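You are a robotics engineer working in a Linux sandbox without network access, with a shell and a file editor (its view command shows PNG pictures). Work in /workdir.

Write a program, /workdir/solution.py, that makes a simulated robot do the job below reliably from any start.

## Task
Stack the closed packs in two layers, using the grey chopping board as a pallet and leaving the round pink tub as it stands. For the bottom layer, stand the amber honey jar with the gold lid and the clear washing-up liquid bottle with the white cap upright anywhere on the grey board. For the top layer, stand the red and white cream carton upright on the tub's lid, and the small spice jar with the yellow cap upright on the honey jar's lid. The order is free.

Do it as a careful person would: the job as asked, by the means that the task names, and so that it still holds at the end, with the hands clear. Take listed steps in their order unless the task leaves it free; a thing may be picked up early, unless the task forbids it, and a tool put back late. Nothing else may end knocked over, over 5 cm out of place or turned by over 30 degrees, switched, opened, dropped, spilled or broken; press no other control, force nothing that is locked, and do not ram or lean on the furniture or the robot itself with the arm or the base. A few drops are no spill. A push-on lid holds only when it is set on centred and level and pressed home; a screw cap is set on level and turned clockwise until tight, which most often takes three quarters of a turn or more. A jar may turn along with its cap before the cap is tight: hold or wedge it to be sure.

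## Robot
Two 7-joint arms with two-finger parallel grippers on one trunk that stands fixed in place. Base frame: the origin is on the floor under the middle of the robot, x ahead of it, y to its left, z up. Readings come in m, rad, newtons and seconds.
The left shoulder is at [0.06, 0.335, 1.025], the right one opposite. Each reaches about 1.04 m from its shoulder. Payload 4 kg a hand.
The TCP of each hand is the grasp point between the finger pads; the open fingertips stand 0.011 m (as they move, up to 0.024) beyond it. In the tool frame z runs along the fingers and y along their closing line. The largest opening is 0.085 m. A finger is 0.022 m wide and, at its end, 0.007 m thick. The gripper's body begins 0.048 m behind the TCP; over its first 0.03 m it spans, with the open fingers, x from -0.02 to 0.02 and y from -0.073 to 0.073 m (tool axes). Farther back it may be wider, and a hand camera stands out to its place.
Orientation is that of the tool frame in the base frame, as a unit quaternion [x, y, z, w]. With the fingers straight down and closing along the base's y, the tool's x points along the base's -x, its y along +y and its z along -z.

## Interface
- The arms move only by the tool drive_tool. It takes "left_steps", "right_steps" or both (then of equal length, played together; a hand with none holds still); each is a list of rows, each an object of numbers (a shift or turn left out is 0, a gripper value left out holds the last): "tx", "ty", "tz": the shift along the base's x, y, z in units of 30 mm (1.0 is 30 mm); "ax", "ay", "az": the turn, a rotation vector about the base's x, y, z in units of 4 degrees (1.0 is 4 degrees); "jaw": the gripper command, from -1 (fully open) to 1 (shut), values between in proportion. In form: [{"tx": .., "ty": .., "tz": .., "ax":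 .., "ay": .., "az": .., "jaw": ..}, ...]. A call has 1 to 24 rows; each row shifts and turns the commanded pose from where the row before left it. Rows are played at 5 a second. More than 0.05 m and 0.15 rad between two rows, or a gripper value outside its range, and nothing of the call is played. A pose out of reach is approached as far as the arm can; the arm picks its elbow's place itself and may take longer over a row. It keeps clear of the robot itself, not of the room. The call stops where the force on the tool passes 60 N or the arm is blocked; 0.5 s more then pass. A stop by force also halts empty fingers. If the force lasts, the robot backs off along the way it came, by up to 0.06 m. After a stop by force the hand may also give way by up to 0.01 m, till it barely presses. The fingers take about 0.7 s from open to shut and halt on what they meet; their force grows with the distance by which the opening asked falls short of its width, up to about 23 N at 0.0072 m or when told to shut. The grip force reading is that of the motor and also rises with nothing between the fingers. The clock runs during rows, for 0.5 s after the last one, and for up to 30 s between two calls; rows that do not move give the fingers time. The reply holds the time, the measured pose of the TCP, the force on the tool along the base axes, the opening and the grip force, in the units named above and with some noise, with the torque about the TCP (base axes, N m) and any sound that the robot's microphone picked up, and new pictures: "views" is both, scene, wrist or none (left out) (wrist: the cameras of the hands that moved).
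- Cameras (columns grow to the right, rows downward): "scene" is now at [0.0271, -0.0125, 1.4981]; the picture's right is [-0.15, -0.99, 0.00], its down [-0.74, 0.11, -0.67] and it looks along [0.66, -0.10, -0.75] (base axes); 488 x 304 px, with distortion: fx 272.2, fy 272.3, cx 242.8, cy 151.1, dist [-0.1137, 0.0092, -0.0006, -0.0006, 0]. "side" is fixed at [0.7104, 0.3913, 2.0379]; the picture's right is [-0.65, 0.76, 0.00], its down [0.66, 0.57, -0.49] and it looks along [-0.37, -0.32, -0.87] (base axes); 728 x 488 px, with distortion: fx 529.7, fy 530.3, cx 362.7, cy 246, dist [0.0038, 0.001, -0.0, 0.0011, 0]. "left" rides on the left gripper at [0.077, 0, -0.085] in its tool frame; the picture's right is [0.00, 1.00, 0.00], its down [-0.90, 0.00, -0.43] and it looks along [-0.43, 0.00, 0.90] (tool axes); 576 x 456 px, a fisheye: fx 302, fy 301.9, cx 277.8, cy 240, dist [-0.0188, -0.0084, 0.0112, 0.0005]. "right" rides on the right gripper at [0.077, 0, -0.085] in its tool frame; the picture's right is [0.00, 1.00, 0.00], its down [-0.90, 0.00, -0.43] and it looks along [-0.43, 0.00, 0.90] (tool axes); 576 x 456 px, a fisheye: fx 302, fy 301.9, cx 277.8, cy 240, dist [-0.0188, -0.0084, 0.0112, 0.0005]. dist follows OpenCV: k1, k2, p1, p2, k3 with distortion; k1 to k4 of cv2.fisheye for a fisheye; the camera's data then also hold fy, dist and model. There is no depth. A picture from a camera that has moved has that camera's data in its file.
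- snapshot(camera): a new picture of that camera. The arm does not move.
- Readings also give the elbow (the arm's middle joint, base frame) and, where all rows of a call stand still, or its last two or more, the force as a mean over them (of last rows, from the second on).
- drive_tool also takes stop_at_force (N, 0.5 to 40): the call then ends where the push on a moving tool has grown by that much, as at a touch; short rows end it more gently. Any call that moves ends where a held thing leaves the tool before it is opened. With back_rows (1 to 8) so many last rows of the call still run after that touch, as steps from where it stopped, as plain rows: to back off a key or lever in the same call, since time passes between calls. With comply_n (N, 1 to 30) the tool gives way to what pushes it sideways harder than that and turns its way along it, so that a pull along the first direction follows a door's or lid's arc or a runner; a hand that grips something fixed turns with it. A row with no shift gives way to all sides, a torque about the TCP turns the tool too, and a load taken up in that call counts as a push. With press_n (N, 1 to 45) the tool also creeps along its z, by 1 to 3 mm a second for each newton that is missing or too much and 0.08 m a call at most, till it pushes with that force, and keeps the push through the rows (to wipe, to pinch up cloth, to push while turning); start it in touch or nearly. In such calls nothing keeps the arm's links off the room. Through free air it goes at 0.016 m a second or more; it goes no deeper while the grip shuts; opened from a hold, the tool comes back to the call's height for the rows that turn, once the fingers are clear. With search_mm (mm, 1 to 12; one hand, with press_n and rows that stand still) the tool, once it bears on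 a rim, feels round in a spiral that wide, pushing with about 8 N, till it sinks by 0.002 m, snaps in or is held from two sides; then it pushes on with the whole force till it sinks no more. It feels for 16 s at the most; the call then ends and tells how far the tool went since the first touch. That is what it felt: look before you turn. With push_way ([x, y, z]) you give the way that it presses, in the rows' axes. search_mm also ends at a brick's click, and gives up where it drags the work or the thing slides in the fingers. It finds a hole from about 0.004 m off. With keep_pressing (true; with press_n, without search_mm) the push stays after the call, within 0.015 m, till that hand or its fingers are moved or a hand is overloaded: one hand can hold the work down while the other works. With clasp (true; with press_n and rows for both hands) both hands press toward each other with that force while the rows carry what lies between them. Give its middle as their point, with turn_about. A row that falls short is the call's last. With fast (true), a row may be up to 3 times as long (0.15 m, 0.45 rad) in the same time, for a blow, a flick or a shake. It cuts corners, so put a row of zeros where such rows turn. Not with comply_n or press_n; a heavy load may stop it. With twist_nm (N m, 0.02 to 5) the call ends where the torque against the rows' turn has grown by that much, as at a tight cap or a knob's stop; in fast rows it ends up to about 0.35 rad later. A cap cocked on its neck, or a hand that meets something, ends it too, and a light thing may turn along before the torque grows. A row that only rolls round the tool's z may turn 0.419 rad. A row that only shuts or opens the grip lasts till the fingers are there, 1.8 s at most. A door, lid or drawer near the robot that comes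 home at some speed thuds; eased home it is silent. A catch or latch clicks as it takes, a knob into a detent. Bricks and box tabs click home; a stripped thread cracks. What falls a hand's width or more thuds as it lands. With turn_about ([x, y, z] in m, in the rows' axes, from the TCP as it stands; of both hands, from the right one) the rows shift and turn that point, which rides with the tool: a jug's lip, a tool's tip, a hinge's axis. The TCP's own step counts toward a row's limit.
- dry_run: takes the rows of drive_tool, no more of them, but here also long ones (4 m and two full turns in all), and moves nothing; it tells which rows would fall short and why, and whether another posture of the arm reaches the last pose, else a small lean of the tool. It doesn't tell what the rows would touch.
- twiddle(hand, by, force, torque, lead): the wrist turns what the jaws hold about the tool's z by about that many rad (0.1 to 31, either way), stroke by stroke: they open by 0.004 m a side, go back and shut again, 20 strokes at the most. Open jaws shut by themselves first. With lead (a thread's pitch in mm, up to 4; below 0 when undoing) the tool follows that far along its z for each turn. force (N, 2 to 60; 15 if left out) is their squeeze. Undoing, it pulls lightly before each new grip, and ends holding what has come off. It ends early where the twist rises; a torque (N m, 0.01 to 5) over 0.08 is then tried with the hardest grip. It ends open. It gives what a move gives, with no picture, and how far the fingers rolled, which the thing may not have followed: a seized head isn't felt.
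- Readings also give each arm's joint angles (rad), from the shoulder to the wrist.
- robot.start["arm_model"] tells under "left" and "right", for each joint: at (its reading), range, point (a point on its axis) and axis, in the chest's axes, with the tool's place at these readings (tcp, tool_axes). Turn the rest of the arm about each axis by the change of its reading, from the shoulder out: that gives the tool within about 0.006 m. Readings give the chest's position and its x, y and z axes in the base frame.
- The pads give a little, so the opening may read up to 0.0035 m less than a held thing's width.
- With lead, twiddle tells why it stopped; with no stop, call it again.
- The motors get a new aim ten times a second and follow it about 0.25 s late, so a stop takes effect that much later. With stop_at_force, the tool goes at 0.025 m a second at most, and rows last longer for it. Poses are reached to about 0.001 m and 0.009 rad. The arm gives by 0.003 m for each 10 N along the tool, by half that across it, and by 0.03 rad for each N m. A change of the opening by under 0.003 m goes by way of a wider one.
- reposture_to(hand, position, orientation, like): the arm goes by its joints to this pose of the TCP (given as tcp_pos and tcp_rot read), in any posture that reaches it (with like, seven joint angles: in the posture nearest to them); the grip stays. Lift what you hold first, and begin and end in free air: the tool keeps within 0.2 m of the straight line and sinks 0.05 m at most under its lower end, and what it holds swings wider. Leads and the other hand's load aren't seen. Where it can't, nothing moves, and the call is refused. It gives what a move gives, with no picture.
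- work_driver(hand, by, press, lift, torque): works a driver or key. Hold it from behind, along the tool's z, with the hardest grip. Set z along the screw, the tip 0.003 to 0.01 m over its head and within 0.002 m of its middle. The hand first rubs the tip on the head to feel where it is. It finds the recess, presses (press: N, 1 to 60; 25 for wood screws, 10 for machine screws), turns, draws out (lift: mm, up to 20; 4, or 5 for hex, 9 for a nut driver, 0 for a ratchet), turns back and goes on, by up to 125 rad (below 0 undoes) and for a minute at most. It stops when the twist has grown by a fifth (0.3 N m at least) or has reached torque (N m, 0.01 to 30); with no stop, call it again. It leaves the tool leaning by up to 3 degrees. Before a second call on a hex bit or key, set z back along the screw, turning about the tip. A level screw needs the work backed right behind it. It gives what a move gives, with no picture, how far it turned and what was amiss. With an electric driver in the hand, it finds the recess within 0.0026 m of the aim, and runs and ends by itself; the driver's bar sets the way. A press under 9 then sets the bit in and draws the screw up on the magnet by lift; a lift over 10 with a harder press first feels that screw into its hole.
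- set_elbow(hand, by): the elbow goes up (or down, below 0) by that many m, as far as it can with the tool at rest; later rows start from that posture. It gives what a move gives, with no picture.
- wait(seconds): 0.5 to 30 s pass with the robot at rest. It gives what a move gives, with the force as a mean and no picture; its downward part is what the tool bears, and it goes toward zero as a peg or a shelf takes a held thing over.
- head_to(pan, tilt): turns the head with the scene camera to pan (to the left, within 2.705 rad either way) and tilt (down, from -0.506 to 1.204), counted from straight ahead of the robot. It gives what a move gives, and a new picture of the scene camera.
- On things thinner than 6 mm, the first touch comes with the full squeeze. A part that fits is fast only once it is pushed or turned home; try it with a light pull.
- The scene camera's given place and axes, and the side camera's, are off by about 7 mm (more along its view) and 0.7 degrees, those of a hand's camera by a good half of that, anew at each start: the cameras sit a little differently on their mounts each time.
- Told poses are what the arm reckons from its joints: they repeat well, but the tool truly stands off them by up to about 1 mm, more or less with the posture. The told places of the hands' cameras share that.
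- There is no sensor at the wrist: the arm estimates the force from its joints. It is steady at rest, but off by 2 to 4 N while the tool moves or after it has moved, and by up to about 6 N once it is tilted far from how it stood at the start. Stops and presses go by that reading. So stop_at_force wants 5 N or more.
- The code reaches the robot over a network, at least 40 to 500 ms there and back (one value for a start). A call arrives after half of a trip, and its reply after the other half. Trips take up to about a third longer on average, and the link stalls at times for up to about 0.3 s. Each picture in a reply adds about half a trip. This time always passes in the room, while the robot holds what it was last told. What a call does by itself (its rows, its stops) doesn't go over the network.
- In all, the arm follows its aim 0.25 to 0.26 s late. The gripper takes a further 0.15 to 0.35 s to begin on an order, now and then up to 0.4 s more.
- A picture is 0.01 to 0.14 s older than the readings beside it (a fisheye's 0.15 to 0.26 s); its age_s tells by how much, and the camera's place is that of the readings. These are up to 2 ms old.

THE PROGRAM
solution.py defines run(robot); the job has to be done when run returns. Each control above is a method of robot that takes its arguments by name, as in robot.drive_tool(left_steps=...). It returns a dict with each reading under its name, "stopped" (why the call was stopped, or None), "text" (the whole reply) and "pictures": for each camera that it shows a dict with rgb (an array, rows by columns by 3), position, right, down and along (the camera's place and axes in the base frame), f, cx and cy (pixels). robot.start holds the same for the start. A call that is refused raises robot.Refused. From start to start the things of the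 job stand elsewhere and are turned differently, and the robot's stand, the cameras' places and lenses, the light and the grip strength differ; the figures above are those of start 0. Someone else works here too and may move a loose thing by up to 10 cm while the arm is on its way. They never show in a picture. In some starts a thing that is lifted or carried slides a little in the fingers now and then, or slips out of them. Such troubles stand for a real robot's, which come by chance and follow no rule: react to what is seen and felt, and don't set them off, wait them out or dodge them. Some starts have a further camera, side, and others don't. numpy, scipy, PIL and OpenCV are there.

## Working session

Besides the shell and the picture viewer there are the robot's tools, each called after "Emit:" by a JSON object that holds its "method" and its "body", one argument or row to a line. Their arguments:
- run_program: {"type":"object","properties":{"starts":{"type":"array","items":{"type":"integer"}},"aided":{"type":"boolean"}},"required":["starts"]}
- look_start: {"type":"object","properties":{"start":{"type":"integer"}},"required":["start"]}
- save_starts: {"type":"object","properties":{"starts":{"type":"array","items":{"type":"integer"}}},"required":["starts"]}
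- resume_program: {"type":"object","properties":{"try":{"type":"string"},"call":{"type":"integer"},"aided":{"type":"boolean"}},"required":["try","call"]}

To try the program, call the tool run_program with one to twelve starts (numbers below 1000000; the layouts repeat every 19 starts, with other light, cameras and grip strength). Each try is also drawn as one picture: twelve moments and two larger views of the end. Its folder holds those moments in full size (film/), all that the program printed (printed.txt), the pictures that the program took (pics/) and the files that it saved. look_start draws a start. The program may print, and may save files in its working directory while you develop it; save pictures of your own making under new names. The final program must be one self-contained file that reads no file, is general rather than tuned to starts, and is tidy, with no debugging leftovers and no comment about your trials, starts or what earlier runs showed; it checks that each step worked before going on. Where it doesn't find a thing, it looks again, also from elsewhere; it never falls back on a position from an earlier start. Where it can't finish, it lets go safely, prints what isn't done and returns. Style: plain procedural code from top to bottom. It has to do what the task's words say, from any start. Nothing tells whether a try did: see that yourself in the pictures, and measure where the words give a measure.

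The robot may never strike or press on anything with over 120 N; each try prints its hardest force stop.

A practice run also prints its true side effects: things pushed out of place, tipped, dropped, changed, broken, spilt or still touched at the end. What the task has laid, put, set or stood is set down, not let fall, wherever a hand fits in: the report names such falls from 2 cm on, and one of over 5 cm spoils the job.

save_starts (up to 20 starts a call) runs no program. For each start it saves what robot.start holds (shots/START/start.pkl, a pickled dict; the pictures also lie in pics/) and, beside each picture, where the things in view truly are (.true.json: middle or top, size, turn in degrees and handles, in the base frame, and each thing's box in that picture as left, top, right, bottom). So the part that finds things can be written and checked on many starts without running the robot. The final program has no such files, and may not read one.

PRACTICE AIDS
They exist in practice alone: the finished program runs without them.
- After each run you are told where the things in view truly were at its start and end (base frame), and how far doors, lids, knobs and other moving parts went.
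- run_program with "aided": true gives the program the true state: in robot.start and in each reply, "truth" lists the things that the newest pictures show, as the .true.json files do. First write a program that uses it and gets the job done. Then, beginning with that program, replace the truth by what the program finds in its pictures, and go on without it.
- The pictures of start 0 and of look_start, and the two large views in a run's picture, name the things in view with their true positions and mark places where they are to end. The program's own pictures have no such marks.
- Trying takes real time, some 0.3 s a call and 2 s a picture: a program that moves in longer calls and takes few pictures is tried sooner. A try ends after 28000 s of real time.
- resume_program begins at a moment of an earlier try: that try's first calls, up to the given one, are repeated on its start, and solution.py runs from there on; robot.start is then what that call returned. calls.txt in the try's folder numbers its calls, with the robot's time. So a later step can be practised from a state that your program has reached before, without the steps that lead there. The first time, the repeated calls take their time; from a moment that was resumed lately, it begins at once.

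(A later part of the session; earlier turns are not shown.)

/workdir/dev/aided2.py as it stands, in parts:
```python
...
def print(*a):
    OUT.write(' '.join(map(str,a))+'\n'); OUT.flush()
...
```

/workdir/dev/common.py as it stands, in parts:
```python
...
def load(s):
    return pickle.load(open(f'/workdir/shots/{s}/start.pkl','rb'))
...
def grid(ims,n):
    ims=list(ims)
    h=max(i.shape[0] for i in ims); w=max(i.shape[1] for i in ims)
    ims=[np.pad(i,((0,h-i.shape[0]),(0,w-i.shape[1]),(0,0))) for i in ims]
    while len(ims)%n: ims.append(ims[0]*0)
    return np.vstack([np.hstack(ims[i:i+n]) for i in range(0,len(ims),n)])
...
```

Emit:
{"method": "run_program", "body": {
  "starts": [7,8,9,10,11,12,13,14,15,16,17,18],
  "aided": true
}}

```text
start 7: the program ran to its end; ended at 166 s after 73 calls; force stops 0; side effects: none; picture: runs/004_start7/film.png
truly, at the start (base frame, m): bottle of washing-up liquid middle [0.772, 0.073, 1.006], turned -137.0 degrees; grey chopping board top [0.62, 0.065, 0.908], turned -90.0 degrees; jar of honey middle [0.547, -0.382, 0.964], turned -9.0 degrees; single cream carton middle [0.569, -0.221, 0.974], turned 176.0 degrees; lid middle [0.62, 0.12, 1.009], turned -90.0 degrees; spice jar middle [0.521, 0.274, 0.95], turned -3.0 degrees; lid middle [0.569, -0.221, 1.039], turned 176.0 degrees; lid middle [0.521, 0.274, 0.994], turned -3.0 degrees; lid middle [0.547, -0.382, 1.017], turned -9.0 degrees; tub of beetroot dip middle [0.62, 0.12, 0.959], turned -90.0 degrees; second board on the long bench middle [0.587, -0.25, 0.904], turned -90.0 degrees; grey chopping board middle [0.62, 0.065, 0.904], turned -90.0 degrees; lid middle [0.772, 0.073, 1.107], turned -137.0 degrees
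truly, at the end (base frame, m): bottle of washing-up liquid middle [0.669, -0.01, 1.014], turned -114.0 degrees; jar of honey middle [0.571, -0.02, 0.964], turned 29.0 degrees; single cream carton middle [0.62, 0.12, 1.08], turned -141.0 degrees; lid middle [0.62, 0.12, 1.009], turned -90.0 degrees; spice jar middle [0.571, -0.021, 1.074], turned -30.0 degrees; lid middle [0.62, 0.12, 1.145], turned -141.0 degrees; lid middle [0.571, -0.021, 1.119], turned -30.0 degrees; far kitchen roll middle [0.749, 0.276, 1.035], turned 60.0 degrees; second board on the long bench middle [0.587, -0.25, 0.904], turned -90.0 degrees; lid middle [0.669, -0.01, 1.115], turned -114.0 degrees; lid middle [0.571, -0.02, 1.017], turned 29.0 degrees

start 8: the program ran to its end; ended at 195 s after 73 calls; force stops 0; side effects: honey jar tipped; spice jar/cap on the floor; spice jar broken; spilled 37 ml or g; spice jar/cap was pushed out of place; spice jar was dropped, not set down; picture: runs/004_start8/film.png
truly, at the start (base frame, m): bottle of washing-up liquid middle [0.773, 0.075, 1.006], turned -120.0 degrees; jar of honey middle [0.522, -0.359, 0.964], turned -151.0 degrees; single cream carton middle [0.561, -0.191, 0.974], turned -7.0 degrees; lid middle [0.62, 0.12, 1.009], turned -90.0 degrees; spice jar middle [0.554, 0.317, 0.95], turned 142.0 degrees; lid middle [0.561, -0.191, 1.039], turned -7.0 degrees; lid middle [0.522, -0.359, 1.017], turned -151.0 degrees; lid middle [0.554, 0.317, 0.994], turned 142.0 degrees; tub of beetroot dip middle [0.62, 0.12, 0.959], turned -90.0 degrees; second board on the long bench middle [0.587, -0.25, 0.904], turned -90.0 degrees; grey chopping board middle [0.62, 0.065, 0.904], turned -90.0 degrees; lid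 middle [0.773, 0.075, 1.107], turned -120.0 degrees
truly, at the end (base frame, m): bottle of washing-up liquid middle [0.669, -0.012, 1.014], turned -98.0 degrees; grey chopping board top [0.62, 0.063, 0.908], turned -89.0 degrees; jar of honey middle [0.555, -0.111, 0.935], turned 19.0 degrees; single cream carton middle [0.621, 0.116, 1.08], turned 42.0 degrees; lid middle [0.622, 0.115, 1.009], turned -87.0 degrees; spice jar middle [6.841, -36.112, -60.002], turned 78.0 degrees; lid middle [0.621, 0.116, 1.145], turned 42.0 degrees; far kitchen roll middle [0.749, 0.276, 1.035], turned 60.0 degrees; lid middle [0.572, -0.161, 0.935], turned 19.0 degrees; lid middle [0.669, -0.012, 1.115], turned -98.0 degrees; second board on the long bench middle [0.587, -0.25, 0.904], turned -90.0 degrees

start 9: the program ran to its end; ended at 158 s after 73 calls; force stops 0; side effects: none; picture: runs/004_start9/film.png
truly, at the start (base frame, m): bottle of washing-up liquid middle [0.726, 0.083, 1.006], turned -150.0 degrees; grey chopping board top [0.57, 0.065, 0.908], turned -90.0 degrees; jar of honey middle [0.463, -0.268, 0.964], turned 97.0 degrees; single cream carton middle [0.475, -0.164, 0.974], turned -54.0 degrees; lid middle [0.57, 0.12, 1.009], turned -90.0 degrees; spice jar middle [0.5, 0.323, 0.95], turned -130.0 degrees; lid middle [0.475, -0.164, 1.039], turned -54.0 degrees; lid middle [0.463, -0.268, 1.017], turned 97.0 degrees; lid middle [0.5, 0.323, 0.994], turned -130.0 degrees; tub of beetroot dip middle [0.57, 0.12, 0.959], turned -90.0 degrees; second board on the long bench middle [0.537, -0.25, 0.904], turned -90.0 degrees; lid middle [0.726, 0.083, 1.107], turned -150.0 degrees; grey chopping board middle [0.57, 0.065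, 0.904], turned -90.0 degrees; far kitchen roll middle [0.699, 0.276, 1.035], turned 60.0 degrees
truly, at the end (base frame, m): bottle of washing-up liquid middle [0.623, -0.003, 1.014], turned -130.0 degrees; grey chopping board top [0.57, 0.065, 0.908], turned -90.0 degrees; jar of honey middle [0.52, -0.02, 0.964], turned 142.0 degrees; single cream carton middle [0.57, 0.119, 1.08], turned -48.0 degrees; lid middle [0.57, 0.12, 1.009], turned -90.0 degrees; spice jar middle [0.52, -0.02, 1.074], turned -143.0 degrees; lid middle [0.57, 0.119, 1.145], turned -48.0 degrees; far kitchen roll middle [0.699, 0.276, 1.035], turned 60.0 degrees; lid middle [0.52, -0.02, 1.119], turned -143.0 degrees; lid middle [0.623, -0.003, 1.115], turned -130.0 degrees; second board on the long bench middle [0.537, -0.25, 0.904], turned -90.0 degrees; lid middle [0.52, -0.02, 1.017], turned 142.0 degrees; tub of beetroot dip middle [0.57, 0.12, 0.959], turned -90.0 degrees

start 10: the program ran to its end; ended at 184 s after 73 calls; force stops 0; side effects: none; picture: runs/004_start10/film.png
truly, at the start (base frame, m): bottle of washing-up liquid middle [0.782, 0.002, 1.006], turned 90.0 degrees; grey chopping board top [0.62, 0.015, 0.908], turned -90.0 degrees; jar of honey middle [0.527, -0.364, 0.964], turned -77.0 degrees; single cream carton middle [0.554, -0.276, 0.974], turned 169.0 degrees; lid middle [0.62, 0.07, 1.009], turned -90.0 degrees; spice jar middle [0.53, 0.247, 0.95], turned -57.0 degrees; lid middle [0.554, -0.276, 1.039], turned 169.0 degrees; lid middle [0.53, 0.247, 0.994], turned -57.0 degrees; lid middle [0.527, -0.364, 1.017], turned -77.0 degrees; tub of beetroot dip middle [0.62, 0.07, 0.959], turned -90.0 degrees; grey chopping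 board middle [0.62, 0.015, 0.904], turned -90.0 degrees; second board on the long bench middle [0.587, -0.3, 0.904], turned -90.0 degrees; lid middle [0.782, 0.002, 1.107], turned 90.0 degrees; far kitchen roll middle [0.749, 0.226, 1.035], turned 60.0 degrees
truly, at the end (base frame, m): bottle of washing-up liquid middle [0.668, -0.059, 1.014], turned 64.0 degrees; grey chopping board top [0.62, 0.015, 0.908], turned -90.0 degrees; jar of honey middle [0.57, -0.069, 0.964], turned -46.0 degrees; single cream carton middle [0.62, 0.07, 1.08], turned 126.0 degrees; lid middle [0.62, 0.07, 1.009], turned -90.0 degrees; spice jar middle [0.569, -0.069, 1.074], turned -80.0 degrees; lid middle [0.569, -0.069, 1.119], turned -80.0 degrees; lid middle [0.62, 0.07, 1.145], turned 126.0 degrees; lid middle [0.668, -0.059, 1.115], turned 64.0 degrees; lid middle [0.57, -0.069, 1.017], turned -46.0 degrees; far kitchen roll middle [0.749, 0.226, 1.035], turned 60.0 degrees; second board on the long bench middle [0.587, -0.3, 0.904], turned -90.0 degrees

start 11: the program ran to its end; ended at 169 s after 73 calls; force stops 0; side effects: honey jar tipped; spice jar tipped; spice jar was dropped, not set down; picture: runs/004_start11/film.png
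truly, at the start (base frame, m): bottle of washing-up liquid middle [0.726, 0.117, 1.006], turned 139.0 degrees; grey chopping board top [0.57, 0.065, 0.908], turned -90.0 degrees; jar of honey middle [0.485, -0.286, 0.964], turned -54.0 degrees; single cream carton middle [0.478, -0.145, 0.974], turned -160.0 degrees; lid middle [0.57, 0.12, 1.009], turned -90.0 degrees; spice jar middle [0.49, 0.326, 0.95], turned -113.0 degrees; lid middle [0.478, -0.145, 1.039], turned -160.0 degrees; lid middle [0.485, -0.286, 1.017], turned -54.0 degrees; second board on the long bench middle [0.537, -0.25, 0.904], turned -90.0 degrees; lid middle [0.49, 0.326, 0.994], turned -113.0 degrees; far board on the long bench middle [0.55, 0.53, 0.904], turned -90.0 degrees; grey chopping board middle [0.57, 0.065, 0.904], turned -90.0 degrees; tub of beetroot dip middle [0.57, 0.12, 0.959], turned -90.0 degrees
truly, at the end (base frame, m): bottle of washing-up liquid middle [0.621, -0.016, 1.014], turned 162.0 degrees; grey chopping board top [0.571, 0.057, 0.908], turned -88.0 degrees; jar of honey middle [0.538, -0.106, 0.935], turned 12.0 degrees; single cream carton middle [0.589, 0.086, 1.08], turned -113.0 degrees; lid middle [0.589, 0.087, 1.009], turned -65.0 degrees; spice jar middle [0.505, 0.038, 0.93], turned -141.0 degrees; lid middle [0.589, 0.086, 1.145], turned -113.0 degrees; far kitchen roll middle [0.699, 0.276, 1.035], turned 60.0 degrees; lid middle [0.621, -0.016, 1.115], turned 162.0 degrees; second board on the long bench middle [0.537, -0.25, 0.904], turned -90.0 degrees; lid middle [0.549, -0.157, 0.935], turned 12.0 degrees

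start 12: the program ran to its end; ended at 177 s after 73 calls; force stops 0; side effects: honey jar tipped; spice jar tipped; spice jar was dropped, not set down; picture: runs/004_start12/film.png
truly, at the start (base frame, m): bottle of washing-up liquid middle [0.78, 0.018, 1.006], turned 78.0 degrees; jar of honey middle [0.527, -0.311, 0.964], turned 41.0 degrees; single cream carton middle [0.541, -0.198, 0.974], turned 171.0 degrees; lid middle [0.62, 0.07, 1.009], turned -90.0 degrees; spice jar middle [0.534, 0.198, 0.95], turned -81.0 degrees; lid middle [0.541, -0.198, 1.039], turned 171.0 degrees; lid middle [0.534, 0.198, 0.994], turned -81.0 degrees; lid middle [0.527, -0.311, 1.017], turned 41.0 degrees; tub of beetroot dip middle [0.62, 0.07, 0.959], turned -90.0 degrees; grey chopping board middle [0.62, 0.015, 0.904], turned -90.0 degrees; second board on the long bench middle [0.587, -0.3, 0.904], turned -90.0 degrees; lid middle [0.78, 0.018, 1.107], turned 79.0 degrees; far kitchen roll middle [0.749, 0.226, 1.035], turned 60.0 degrees
truly, at the end (base frame, m): bottle of washing-up liquid middle [0.671, -0.067, 1.014], turned 39.0 degrees; grey chopping board top [0.621, 0.007, 0.908], turned -88.0 degrees; jar of honey middle [0.621, -0.156, 0.936], turned 11.0 degrees; single cream carton middle [0.628, 0.055, 1.08], turned -134.0 degrees; lid middle [0.627, 0.055, 1.009], turned -80.0 degrees; spice jar middle [0.554, -0.002, 0.929], turned -160.0 degrees; lid middle [0.628, 0.055, 1.145], turned -134.0 degrees; lid middle [0.671, -0.067, 1.115], turned 39.0 degrees; far kitchen roll middle [0.749, 0.226, 1.035], turned 60.0 degrees; second board on the long bench middle [0.588, -0.3, 0.904], turned -90.0 degrees; lid middle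 [0.631, -0.207, 0.936], turned 11.0 degrees

start 13: the program ran to its end; ended at 186 s after 73 calls; force stops 0; side effects: none; picture: runs/004_start13/film.png
truly, at the start (base frame, m): bottle of washing-up liquid middle [0.891, 0.018, 1.006], turned 99.0 degrees; grey chopping board top [0.62, 0.065, 0.908], turned -90.0 degrees; jar of honey middle [0.533, -0.283, 0.964], turned -155.0 degrees; single cream carton middle [0.516, -0.162, 0.974], turned 72.0 degrees; lid middle [0.62, 0.12, 1.009], turned -90.0 degrees; spice jar middle [0.581, 0.326, 0.95], turned 1.0 degrees; lid middle [0.516, -0.162, 1.039], turned 72.0 degrees; lid middle [0.533, -0.283, 1.017], turned -155.0 degrees; lid middle [0.581, 0.326, 0.994], turned 1.0 degrees; tub of beetroot dip middle [0.62, 0.12, 0.959], turned -90.0 degrees; second board on the long bench middle [0.587, -0.25, 0.904], turned -90.0 degrees; grey chopping board middle [0.62, 0.065, 0.904], turned -90.0 degrees
truly, at the end (base frame, m): bottle of washing-up liquid middle [0.669, -0.01, 1.014], turned 134.0 degrees; jar of honey middle [0.571, -0.02, 0.964], turned -130.0 degrees; single cream carton middle [0.62, 0.119, 1.08], turned 130.0 degrees; lid middle [0.62, 0.12, 1.009], turned -90.0 degrees; spice jar middle [0.571, -0.02, 1.074], turned -33.0 degrees; lid middle [0.62, 0.119, 1.145], turned 130.0 degrees; lid middle [0.571, -0.02, 1.119], turned -33.0 degrees; far kitchen roll middle [0.749, 0.276, 1.035], turned 60.0 degrees; second board on the long bench middle [0.587, -0.25, 0.904], turned -90.0 degrees; lid middle [0.669, -0.01, 1.115], turned 134.0 degrees; lid middle [0.571, -0.02, 1.017], turned -130.0 degrees

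start 14: the program ran to its end; ended at 181 s after 73 calls; force stops 0; side effects: none; picture: runs/004_start14/film.png
truly, at the start (base frame, m): bottle of washing-up liquid middle [0.822, 0.126, 1.006], turned -95.0 degrees; grey chopping board top [0.67, 0.065, 0.908], turned -90.0 degrees; jar of honey middle [0.611, -0.229, 0.964], turned 4.0 degrees; single cream carton middle [0.6, -0.12, 0.974], turned 7.0 degrees; lid middle [0.67, 0.12, 1.009], turned -90.0 degrees; spice jar middle [0.556, 0.319, 0.95], turned -113.0 degrees; lid middle [0.6, -0.12, 1.039], turned 7.0 degrees; lid middle [0.611, -0.229, 1.017], turned 4.0 degrees; lid middle [0.556, 0.319, 0.994], turned -113.0 degrees; tub of beetroot dip middle [0.67, 0.12, 0.959], turned -90.0 degrees; second board on the long bench middle [0.637, -0.25, 0.904], turned -90.0 degrees
truly, at the end (base frame, m): bottle of washing-up liquid middle [0.717, -0.009, 1.014], turned -130.0 degrees; grey chopping board top [0.67, 0.065, 0.908], turned -90.0 degrees; jar of honey middle [0.62, -0.019, 0.964], turned 22.0 degrees; single cream carton middle [0.67, 0.121, 1.08], turned 37.0 degrees; lid middle [0.67, 0.12, 1.009], turned -90.0 degrees; spice jar middle [0.62, -0.019, 1.074], turned -144.0 degrees; lid middle [0.67, 0.121, 1.145], turned 37.0 degrees; lid middle [0.62, -0.019, 1.119], turned -144.0 degrees; far kitchen roll middle [0.799, 0.276, 1.035], turned 60.0 degrees

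start 15: the program ran to its end; ended at 188 s after 73 calls; force stops 0; side effects: none; picture: runs/004_start15/film.png
truly, at the start (base frame, m): bottle of washing-up liquid middle [0.758, 0.056, 1.006], turned -78.0 degrees; grey chopping board top [0.62, 0.065, 0.908], turned -90.0 degrees; jar of honey middle [0.528, -0.364, 0.964], turned -144.0 degrees; single cream carton middle [0.512, -0.169, 0.974], turned 86.0 degrees; lid middle [0.62, 0.12, 1.009], turned -90.0 degrees; spice jar middle [0.556, 0.326, 0.95], turned 6.0 degrees; lid middle [0.512, -0.169, 1.039], turned 86.0 degrees; lid middle [0.528, -0.364, 1.017], turned -144.0 degrees; lid middle [0.556, 0.326, 0.994], turned 6.0 degrees; tub of beetroot dip middle [0.62, 0.12, 0.959], turned -90.0 degrees; second board on the long bench middle [0.587, -0.25, 0.904], turned -90.0 degrees; grey chopping board middle [0.62, 0.065, 0.904], turned -90.0 degrees; lid middle [0.758, 0.056, 1.107], turned -78.0 degrees
truly, at the end (base frame, m): bottle of washing-up liquid middle [0.669, -0.009, 1.014], turned -39.0 degrees; jar of honey middle [0.57, -0.02, 0.964], turned -99.0 degrees; single cream carton middle [0.621, 0.121, 1.08], turned 129.0 degrees; lid middle [0.62, 0.12, 1.009], turned -90.0 degrees; spice jar middle [0.571, -0.02, 1.074], turned -27.0 degrees; lid middle [0.621, 0.121, 1.145], turned 129.0 degrees; lid middle [0.571, -0.02, 1.119], turned -27.0 degrees; far kitchen roll middle [0.749, 0.276, 1.035], turned 60.0 degrees; second board on the long bench middle [0.587, -0.25, 0.904], turned -90.0 degrees; lid middle [0.669, -0.009, 1.115], turned -39.0 degrees; lid middle [0.57, -0.02, 1.017], turned -99.0 degrees

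start 16: the program ran to its end; ended at 174 s after 73 calls; force stops 0; side effects: none; picture: runs/004_start16/film.png
truly, at the start (base frame, m): bottle of washing-up liquid middle [0.839, 0.026, 1.006], turned 75.0 degrees; jar of honey middle [0.59, -0.347, 0.964], turned -42.0 degrees; single cream carton middle [0.586, -0.191, 0.974], turned -54.0 degrees; lid middle [0.67, 0.12, 1.009], turned -90.0 degrees; spice jar middle [0.579, 0.336, 0.95], turned -95.0 degrees; lid middle [0.586, -0.191, 1.039], turned -54.0 degrees; lid middle [0.59, -0.347, 1.017], turned -42.0 degrees; lid middle [0.579, 0.336, 0.994], turned -95.0 degrees; tub of beetroot dip middle [0.67, 0.12, 0.959], turned -90.0 degrees; second board on the long bench middle [0.637, -0.25, 0.904], turned -90.0 degrees; grey chopping board middle [0.67, 0.065, 0.904], turned -90.0 degrees
truly, at the end (base frame, m): bottle of washing-up liquid middle [0.719, -0.009, 1.014], turned 57.0 degrees; jar of honey middle [0.62, -0.02, 0.964], turned -12.0 degrees; single cream carton middle [0.67, 0.12, 1.08], turned -53.0 degrees; lid middle [0.67, 0.12, 1.009], turned -90.0 degrees; spice jar middle [0.62, -0.021, 1.074], turned -127.0 degrees; lid middle [0.67, 0.12, 1.145], turned -53.0 degrees; lid middle [0.62, -0.021, 1.119], turned -127.0 degrees; far kitchen roll middle [0.799, 0.276, 1.035], turned 60.0 degrees

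start 17: the program ran to its end; ended at 166 s after 74 calls; force stops 0; side effects: none; picture: runs/004_start17/film.png
truly, at the start (base frame, m): bottle of washing-up liquid middle [0.78, 0.074, 1.006], turned -28.0 degrees; grey chopping board top [0.62, 0.065, 0.908], turned -90.0 degrees; jar of honey middle [0.567, -0.368, 0.964], turned -161.0 degrees; single cream carton middle [0.553, -0.145, 0.974], turned 126.0 degrees; lid middle [0.62, 0.12, 1.009], turned -90.0 degrees; spice jar middle [0.497, 0.309, 0.95], turned -82.0 degrees; lid middle [0.553, -0.145, 1.039], turned 126.0 degrees; lid middle [0.497, 0.309, 0.994], turned -82.0 degrees; lid middle [0.567, -0.368, 1.017], turned -161.0 degrees; tub of beetroot dip middle [0.62, 0.12, 0.959], turned -90.0 degrees; grey chopping board middle [0.62, 0.065, 0.904], turned -90.0 degrees; second board on the long bench middle [0.587, -0.25, 0.904], turned -90.0 degrees; lid middle [0.78, 0.074, 1.107], turned -28.0 degrees
truly, at the end (base frame, m): bottle of washing-up liquid middle [0.669, -0.011, 1.014], turned -75.0 degrees; grey chopping board top [0.62, 0.065, 0.908], turned -90.0 degrees; jar of honey middle [0.569, -0.021, 0.964], turned -126.0 degrees; single cream carton middle [0.619, 0.12, 1.08], turned 129.0 degrees; lid middle [0.62, 0.12, 1.009], turned -90.0 degrees; spice jar middle [0.569, -0.021, 1.074], turned -99.0 degrees; lid middle [0.619, 0.12, 1.145], turned 129.0 degrees; lid middle [0.569, -0.021, 1.119], turned -99.0 degrees; far kitchen roll middle [0.749, 0.276, 1.035], turned 60.0 degrees; lid middle [0.669, -0.011, 1.115], turned -75.0 degrees; second board on the long bench middle [0.587, -0.25, 0.904], turned -90.0 degrees; lid middle [0.569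, -0.021, 1.017], turned -126.0 degrees

start 18: the program ran to its end; ended at 179 s after 73 calls; force stops 0; side effects: none; picture: runs/004_start18/film.png
truly, at the start (base frame, m): bottle of washing-up liquid middle [0.834, 0.004, 1.006], turned 144.0 degrees; grey chopping board top [0.67, 0.015, 0.908], turned -90.0 degrees; jar of honey middle [0.595, -0.42, 0.964], turned -22.0 degrees; single cream carton middle [0.587, -0.209, 0.974], turned 55.0 degrees; lid middle [0.67, 0.07, 1.009], turned -90.0 degrees; spice jar middle [0.576, 0.259, 0.95], turned 112.0 degrees; lid middle [0.587, -0.209, 1.039], turned 55.0 degrees; lid middle [0.576, 0.259, 0.994], turned 112.0 degrees; tub of beetroot dip middle [0.67, 0.07, 0.959], turned -90.0 degrees; lid middle [0.595, -0.42, 1.017], turned -22.0 degrees; grey chopping board middle [0.67, 0.015, 0.904], turned -90.0 degrees
truly, at the end (base frame, m): bottle of washing-up liquid middle [0.718, -0.059, 1.014], turned 118.0 degrees; jar of honey middle [0.621, -0.069, 0.964], turned 12.0 degrees; single cream carton middle [0.671, 0.071, 1.08], turned 34.0 degrees; lid middle [0.67, 0.07, 1.009], turned -90.0 degrees; spice jar middle [0.621, -0.069, 1.074], turned 84.0 degrees; lid middle [0.621, -0.069, 1.119], turned 84.0 degrees; lid middle [0.671, 0.071, 1.145], turned 34.0 degrees; lid middle [0.718, -0.059, 1.115], turned 118.0 degrees; lid middle [0.621, -0.069, 1.017], turned 12.0 degrees; second board on the long bench middle [0.637, -0.3, 0.904], turned -90.0 degrees
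```

```bash
cd /workdir/runs; grep -E "MOVED|LOST|heard|STOP|reach|REFUS" 004_*/out.txt | grep -v "STOP down" | cut -c1-200; for s in 8 11 12; do grep -E "spice|honey left" 004_start$s/out.txt | cut -c1-150; done;  grep -E "bottle" 004_start9/out.txt | cut -c1-150; grep repost 004_start9/out.txt | head -6; cd ../dev; python3 -c "
from common import *
P='/workdir/runs/004_start11/'
import os
print(os.listdir(P+'film'))
L=pickle.load(open(P+'log.pkl','rb'))
ims=[p['rgb'][...,::-1] for t,r in L if t in('spice lifted','spice carried','spice hover') for p in r['pictures'].values()]
cv2.imwrite('a.png',grid(ims+[cv2.resize(cv2.imread(f),(576,400)) for f in sorted(glob.glob(P+'film/*'))[-3:-1]],3))
"
```

```text
004_start8/out.txt:    open heard: thud
004_start8/out.txt:    spice left heard: crash, thud
 141.9 honey left foot [ 0.57  -0.02   0.908] tilt 0 rel [ 0.054  0.034 -0.156] w 0.0853 gf 0.1 F [1.7, -0.2, -1.3]
spice plan 50 [ 0.    -2.087  0.041  0.345] [ 0.0000e+00 -3.4841e+01  2.5000e-02  5.1900e-01]
 163.9 spice shut foot [0.554 0.316 0.9  ] tilt 0 rel [-0.    -0.001 -0.066] w 0.0425 gf 28.6 F [-1.5, -0.4, 1.8]
 166.6 spice lifted foot [0.553 0.317 0.9  ] tilt 0 rel [-0.001  0.    -0.087] w 0.0415 gf 28.4 F [0.4, -0.9, 5.0]
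 176.3 spice carried foot [ 0.566 -0.017  1.016] tilt 13 rel [-0.005  0.003 -0.086] w 0.0415 gf 29.1 F [-1.7, 1.9, -0.7]
 182.1 spice down foot [ 0.58  -0.035  1.021] tilt 13 rel [-0.004  0.003 -0.086] w 0.0415 gf 28.3 F [2.0, -0.4, -1.0]
    spice left heard: crash, thud
 186.2 spice left foot [  6.841 -36.112 -60.052] tilt 92 rel [  6.31  -36.11  -61.236] w 0.0853 gf 0.1 F [0.0, 2.1, -1.0]
 122.8 honey left foot [ 0.521 -0.02   0.908] tilt 0 rel [ 0.052  0.035 -0.155] w 0.0851 gf 0.0 F [-0.3, 1.4, -0.3]
spice plan 50 [ 0.253 18.801  0.041  0.309] [ 1.6000e-02 -3.2599e+01  2.5000e-02  4.8800e-01]
 143.1 spice shut foot [0.49  0.326 0.9  ] tilt 0 rel [ 0.     0.    -0.066] w 0.0416 gf 41.7 F [0.4, -0.1, -0.8]
 144.8 spice lifted foot [0.49  0.326 0.919] tilt 0 rel [ 0.    -0.    -0.067] w 0.0416 gf 41.8 F [-0.1, 0.2, -2.9]
 153.9 spice carried foot [ 0.521 -0.02   1.016] tilt 2 rel [-0.     0.001 -0.087] w 0.0416 gf 41.5 F [-1.4, 1.2, -1.2]
 159.0 spice down foot [ 0.53  -0.047  1.019] tilt 3 rel [ 0.     0.001 -0.087] w 0.0416 gf 40.8 F [-0.8, 0.3, 1.1]
 162.6 spice left foot [0.505 0.038 0.88 ] tilt 90 rel [ 0.03   0.052 -0.303] w 0.0851 gf 0.1 F [-1.3, 1.4, 1.0]
 131.5 honey left foot [ 0.57  -0.07   0.908] tilt 0 rel [ 0.057  0.029 -0.156] w 0.0851 gf 0.0 F [0.3, -0.3, 0.8]
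spice plan 50 [  0.    -16.121   0.036   0.344] [ 1.6000e-02 -3.3454e+01  2.7000e-02  5.4400e-01]
 149.8 spice shut foot [0.534 0.198 0.9  ] tilt 0 rel [-0.001  0.    -0.067] w 0.0422 gf 34.7 F [-1.0, -0.7, 1.5]
 151.6 spice lifted foot [0.533 0.198 0.919] tilt 0 rel [-0.001 -0.    -0.067] w 0.0422 gf 34.2 F [-1.0, -1.3, 0.0]
 160.8 spice carried foot [ 0.562 -0.066  1.013] tilt 2 rel [-0.008  0.004 -0.091] w 0.0384 gf 34.5 F [0.1, 1.6, -0.3]
 165.8 spice down foot [ 0.576 -0.094  1.021] tilt 2 rel [-0.008  0.005 -0.09 ] w 0.0384 gf 34.4 F [-1.0, 0.3, 0.7]
 169.3 spice left foot [ 0.554 -0.002  0.879] tilt 90 rel [ 0.024  0.06  -0.308] w 0.0851 gf 0.0 F [0.2, -0.1, 1.7]
bottle plan 28 [0.0000e+00 3.2114e+01 2.5000e-02 5.3600e-01] [5.1600e-01 5.5218e+01 2.2000e-02 4.4500e-01]
  30.8 bottle shut foot [0.726 0.084 0.9  ] tilt 1 rel [-0.001  0.002 -0.135] w 0.0612 gf 31.5 F [2.6, 2.4, -0.2]
  32.4 bottle lifted foot [0.724 0.083 0.9  ] tilt 1 rel [-0.002 -0.    -0.153] w 0.0612 gf 31.3 F [0.7, 1.5, -2.6]
  41.0 bottle carried foot [ 0.619 -0.009  0.992] tilt 4 rel [ 0.001  0.001 -0.153] w 0.0609 gf 31.0 F [1.0, 3.0, -4.9]
  46.0 bottle down foot [ 0.617 -0.009  0.91 ] tilt 4 rel [ 0.     0.002 -0.153] w 0.0609 gf 31.0 F [0.7, 2.0, -1.4]
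  49.3 bottle left foot [ 0.623 -0.003  0.908] tilt 0 rel [ 0.056  0.08  -0.202] w 0.0853 gf 0.1 F [2.3, 1.6, 0.6]
   repost [0.454, 0.065, -0.077, 1.131, 0.007, 1.944, 2.613] [-1.82  0.46 -2.2   1.38  0.28  1.29  0.17] [-1.803, 0.469, -2.201, 1.381, 0.298, 1.295, 0.162] 7.8
   repost [0.501, 0.044, -0.016, 1.196, -0.002, 1.899, 2.623] [-1.82  0.46 -2.2   1.38  0.28  1.29  0.17] [-1.798, 0.471, -2.204, 1.379, 0.305, 1.299, 0.155] 7.9
   repost [-1.798, 0.471, -2.203, 1.379, 0.305, 1.299, 0.155] [ 0.22  0.3  -0.46  1.41  0.4   0.4  -0.3 ] [0.22, 0.298, -0.454, 1.407, 0.375, 0.398, -0.279] 6.1
   repost [-0.812, 0.855, -1.99, 1.569, 0.904, 0.808, -0.098] [-1.82  0.46 -2.2   1.38  0.28  1.29  0.17] [-1.805, 0.473, -2.21, 1.384, 0.307, 1.292, 0.155] 3.3
   repost [-1.805, 0.473, -2.21, 1.384, 0.307, 1.292, 0.155] [-1.37  0.4  -2.15  1.47  0.39  1.33 -0.07] [-1.367, 0.405, -2.154, 1.471, 0.401, 1.328, -0.087] 2.2
   repost [0.319, 0.545, -0.997, 0.77, 0.654, 1.466, -0.264] [-1.82  0.46 -2.2   1.38  0.28  1.29  0.17] [-1.796, 0.471, -2.201, 1.377, 0.305, 1.3, 0.157] 6.1
['02_30s.png', '11_169s.png', '04_62s.png', '07_100s.png', '01_17s.png', '03_48s.png', '08_116s.png', '09_136s.png', '06_93s.png', '00_0s.png', '10_154s.png', '05_76s.png']
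```

View /workdir/dev/a.png

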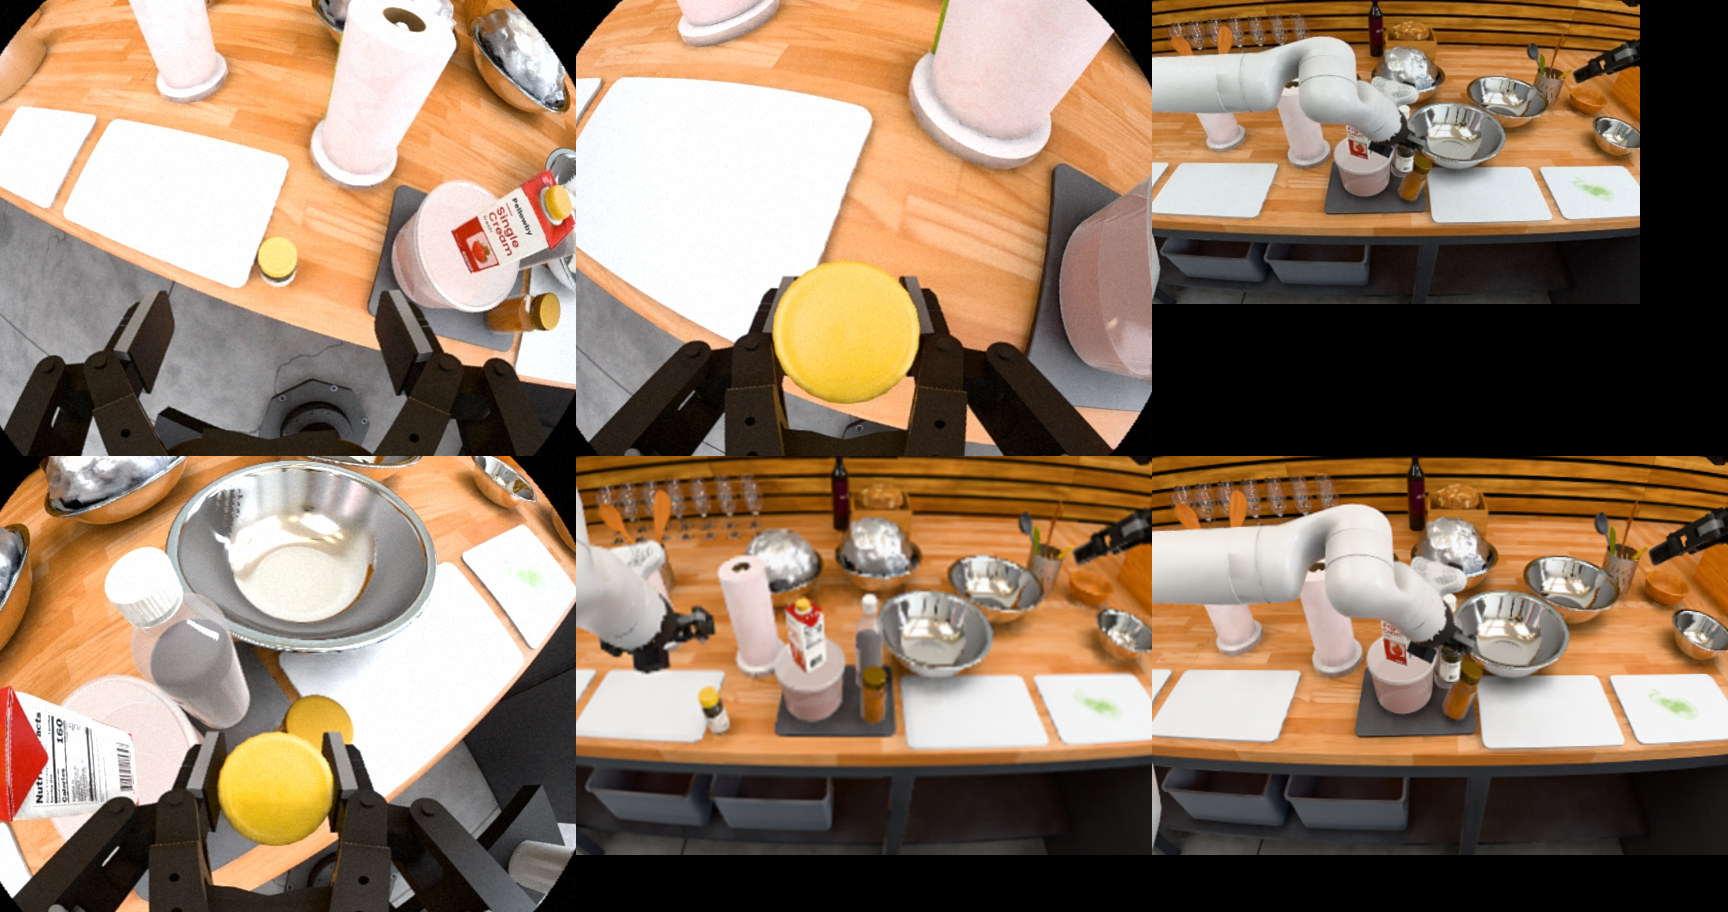

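```bash
cd /workdir/dev; cat > slides.py <<'E'
from common import *
import sys
from scipy.spatial.transform import Rotation as Rot
N={'bottle':('bottle of washing-up liquid',.031),'carton':('single cream carton',.027),'honey':('jar of honey',.047),'spice':('spice jar',.039)}
for d in sorted(sum([glob.glob(f'../runs/{a}_*') for a in sys.argv[1:]],[])):
    L=pickle.load(open(d+'/log.pkl','rb')); prev=None
    for tag,r in L:
        w=tag.split()
        if len(w)==2 and w[1] in('shut','lifted','carried'):
            h='left' if w[0]=='spice' else 'right'
            t=[t for t in r['truth'] if t['name']==N[w[0]][0]][0]
            R=Rot.from_quat(r[h+'_tcp_rot']).as_matrix(); rel=np.array(t['centre'])-r[h+'_tcp_pos']
            f=np.cross([0,0,1],R[:,1])
            v=np.array([rel@f*1000,rel[2]*1000,t['tilt']])
            if w[1]!='shut' and (abs(v[1]-prev[1])>2.6 or v[2]-prev[2]>1): print(d[8:],tag,np.round(v-prev,1),'foot',pf,'->',t['foot_top_z'][0],r['time_s'])
            prev=v; pf=t['foot_top_z'][0]
E
python3 slides.py 003 004; python3 -c "
from common import *
ims=[]
for s in range(7,19):
    L=pickle.load(open(f'../runs/004_start{s}/log.pkl','rb'))
    P={c:p for t,r in L if t=='survey' for c,p in r['pictures'].items()}
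    ims+=[cv2.resize(P[c]['rgb'][...,::-1],None,fx=.56,fy=.56,interpolation=cv2.INTER_AREA) for c in('left','right')]
cv2.imwrite('a.png',grid(ims,6))
"
```

```text
Traceback (most recent call last):
  File "/workdir/dev/slides.py", line 15, in <module>
    if w[1]!='shut' and (abs(v[1]-prev[1])>2.6 or v[2]-prev[2]>1): print(d[8:],tag,np.round(v-prev,1),'foot',pf,'->',t['foot_top_z'][0],r['time_s'])
                                  ~~~~^^^
TypeError: 'NoneType' object is not subscriptable
```

View /workdir/dev/a.png

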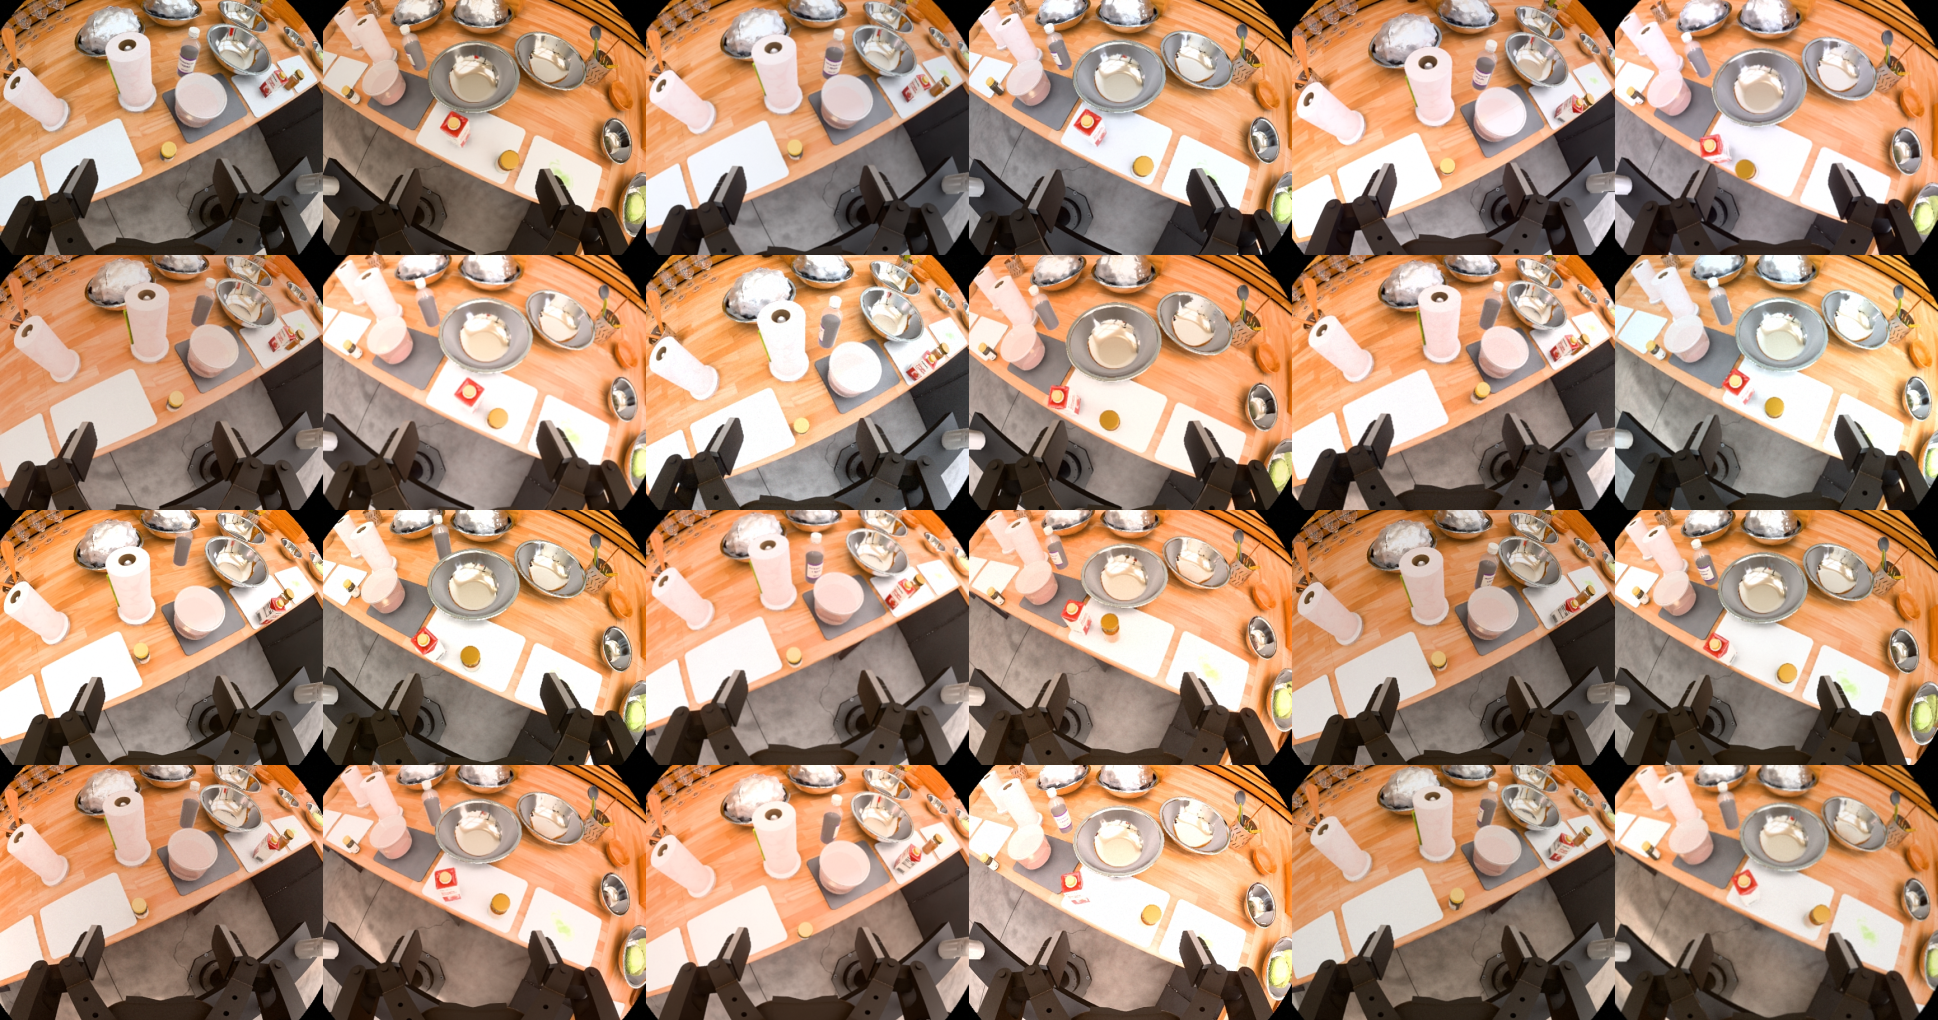

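```bash
cd /workdir/dev; python3 - <<'E'
s=open('slides.py').read()
s=s.replace("        w=tag.split()\n","        if tag=='shut': tag=last+' shut'\n        w=tag.split()\n        if len(w)==2: last=w[0]\n")
open('slides.py','w').write(s)
E
python3 slides.py 003 004
```

```text
003_start1 spice carried [ 0.2 -2.5  2. ] foot 0.919 -> 1.024 121.6
003_start1 spice carried [-0.6 -2.7  3. ] foot 1.024 -> 1.03 125.2
003_start5 bottle carried [ 0.8 -8.8  1. ] foot 0.918 -> 0.913 31.6
003_start5 carton carried [ 0.2 -4.2  1. ] foot 1.028 -> 1.022 69.3
003_start5 honey lifted [  4.1 -21.5   0. ] foot 0.908 -> 0.908 92.6
004_start11 spice carried [  0.3 -21.3   4. ] foot 0.919 -> 1.006 150.3
004_start12 carton carried [ 0.3 -4.6  0. ] foot 0.928 -> 1.022 84.8
004_start12 spice carried [ -8.1 -22.2   4. ] foot 0.919 -> 1.003 157.1
004_start15 carton carried [ 0.8 -4.4  1. ] foot 0.928 -> 1.023 90.5
004_start15 honey carried [ -3.6 -14.6   0. ] foot 0.928 -> 0.908 130.6
004_start8 bottle carried [-1.1 -3.3 -1. ] foot 0.923 -> 1.007 46.4
004_start8 spice lifted [ -0.7 -20.4   0. ] foot 0.9 -> 0.9 166.6
004_start8 spice carried [-3.8  1.3 12. ] foot 0.9 -> 1.002 172.5
004_start9 bottle lifted [ -2.2 -17.6   0. ] foot 0.9 -> 0.9 32.4
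004_start9 bottle carried [3.  0.3 2. ] foot 0.9 -> 0.907 37.8
004_start9 carton lifted [-1.2 -5.7  1. ] foot 0.908 -> 0.923 66.0
```

```bash
cd /workdir/dev; cat > moved.py <<'E'
from common import *
import sys
for d in sorted(sum([glob.glob(f'../runs/{a}_*') for a in sys.argv[1:]],[])):
    L=pickle.load(open(d+'/log.pkl','rb')); pos={}
    for tag,r in L:
        for t in r['truth']:
            if 'centre' not in t or t['name']=='lid': continue
            k=t['name']; c=np.array(t['centre'])
            if k in pos and np.linalg.norm(c-pos[k])>.006 and not any(w in tag for w in('carried','lifted','down','left','open')) and tag: print(d[8:],tag,k,pos[k],c,r.get('time_s'))
            pos[k]=c
E
python3 moved.py 003 004 | grep -v -E "steel bowl|foil" | head -20; python3 moved.py 003 004 | grep -E "steel bowl|foil" | head -5
python3 -c "
from common import *
ims=[]
for s in (7,9,10,11,13,15,16,17):
    L=pickle.load(open(f'../runs/004_start{s}/log.pkl','rb'))
    P={t:list(r['pictures'].values())[-1] for t,r in L if r['pictures']}
    ims+=[P[t]['rgb'][y:y+240,160:400,::-1] for t,y in(('bottle pre',90),('bottle carried',90),('carton carried',216),('honey carried',216))]
cv2.imwrite('a.png',grid(ims,8))
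"
```

```text
003_start3 spice pre far kitchen roll [0.799 0.276 1.035] [0.875 0.591 1.035] 112.6
003_start3 spice at far kitchen roll [0.875 0.591 1.035] [0.799 0.276 1.035] 115.1
003_start3 spice at far kitchen roll holder [0.799 0.276 1.02 ] [0.875 0.591 1.02 ] 115.1
003_start3 spice at far kitchen roll [0.799 0.276 1.035] [0.875 0.591 1.035] 115.1
003_start3 shut far kitchen roll holder [0.875 0.591 1.02 ] [0.799 0.276 1.02 ] 117.4
003_start3 shut far kitchen roll [0.875 0.591 1.035] [0.799 0.276 1.035] 117.4
003_start3 shut far kitchen roll holder [0.799 0.276 1.02 ] [0.875 0.591 1.02 ] 117.4
003_start3 shut far kitchen roll [0.799 0.276 1.035] [0.875 0.591 1.035] 117.4
003_start4 spice at far kitchen roll holder [0.699 0.276 1.02 ] [0.775 0.591 1.02 ] 128.3
003_start4 shut far kitchen roll holder [0.775 0.591 1.02 ] [0.699 0.276 1.02 ] 130.9
003_start4 shut far kitchen roll holder [0.699 0.276 1.02 ] [0.775 0.591 1.02 ] 130.9
003_start5 spice at far kitchen roll holder [0.799 0.326 1.02 ] [0.875 0.641 1.02 ] 118.4
003_start5 shut far kitchen roll holder [0.875 0.641 1.02 ] [0.799 0.326 1.02 ] 120.8
003_start5 shut far kitchen roll holder [0.799 0.326 1.02 ] [0.875 0.641 1.02 ] 120.8
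003_start6 spice at far kitchen roll holder [0.749 0.326 1.02 ] [0.825 0.641 1.02 ] 121.0
003_start6 spice at far kitchen roll [0.749 0.326 1.035] [0.825 0.641 1.035] 121.0
003_start6 shut far kitchen roll holder [0.825 0.641 1.02 ] [0.749 0.326 1.02 ] 123.1
003_start6 shut far kitchen roll [0.825 0.641 1.035] [0.749 0.326 1.035] 123.1
003_start6 shut far kitchen roll holder [0.749 0.326 1.02 ] [0.825 0.641 1.02 ] 123.1
003_start6 shut far kitchen roll [0.749 0.326 1.035] [0.825 0.641 1.035] 123.1
003_start1 bottle at roast wrapped in foil [1.174 0.004 1.01 ] [1.089 0.324 1.01 ] 21.1
003_start1 bottle at steel bowl with a foil parcel [ 1.172e+00 -1.000e-03  9.470e-01] [1.094 0.327 0.947] 21.1
003_start1 shut roast wrapped in foil [1.089 0.324 1.01 ] [1.174 0.004 1.01 ] 22.8
003_start1 shut steel bowl with a foil parcel [1.094 0.327 0.947] [ 1.172e+00 -1.000e-03  9.470e-01] 22.8
003_start1 shut roast wrapped in foil [1.174 0.004 1.01 ] [1.089 0.324 1.01 ] 22.8
```

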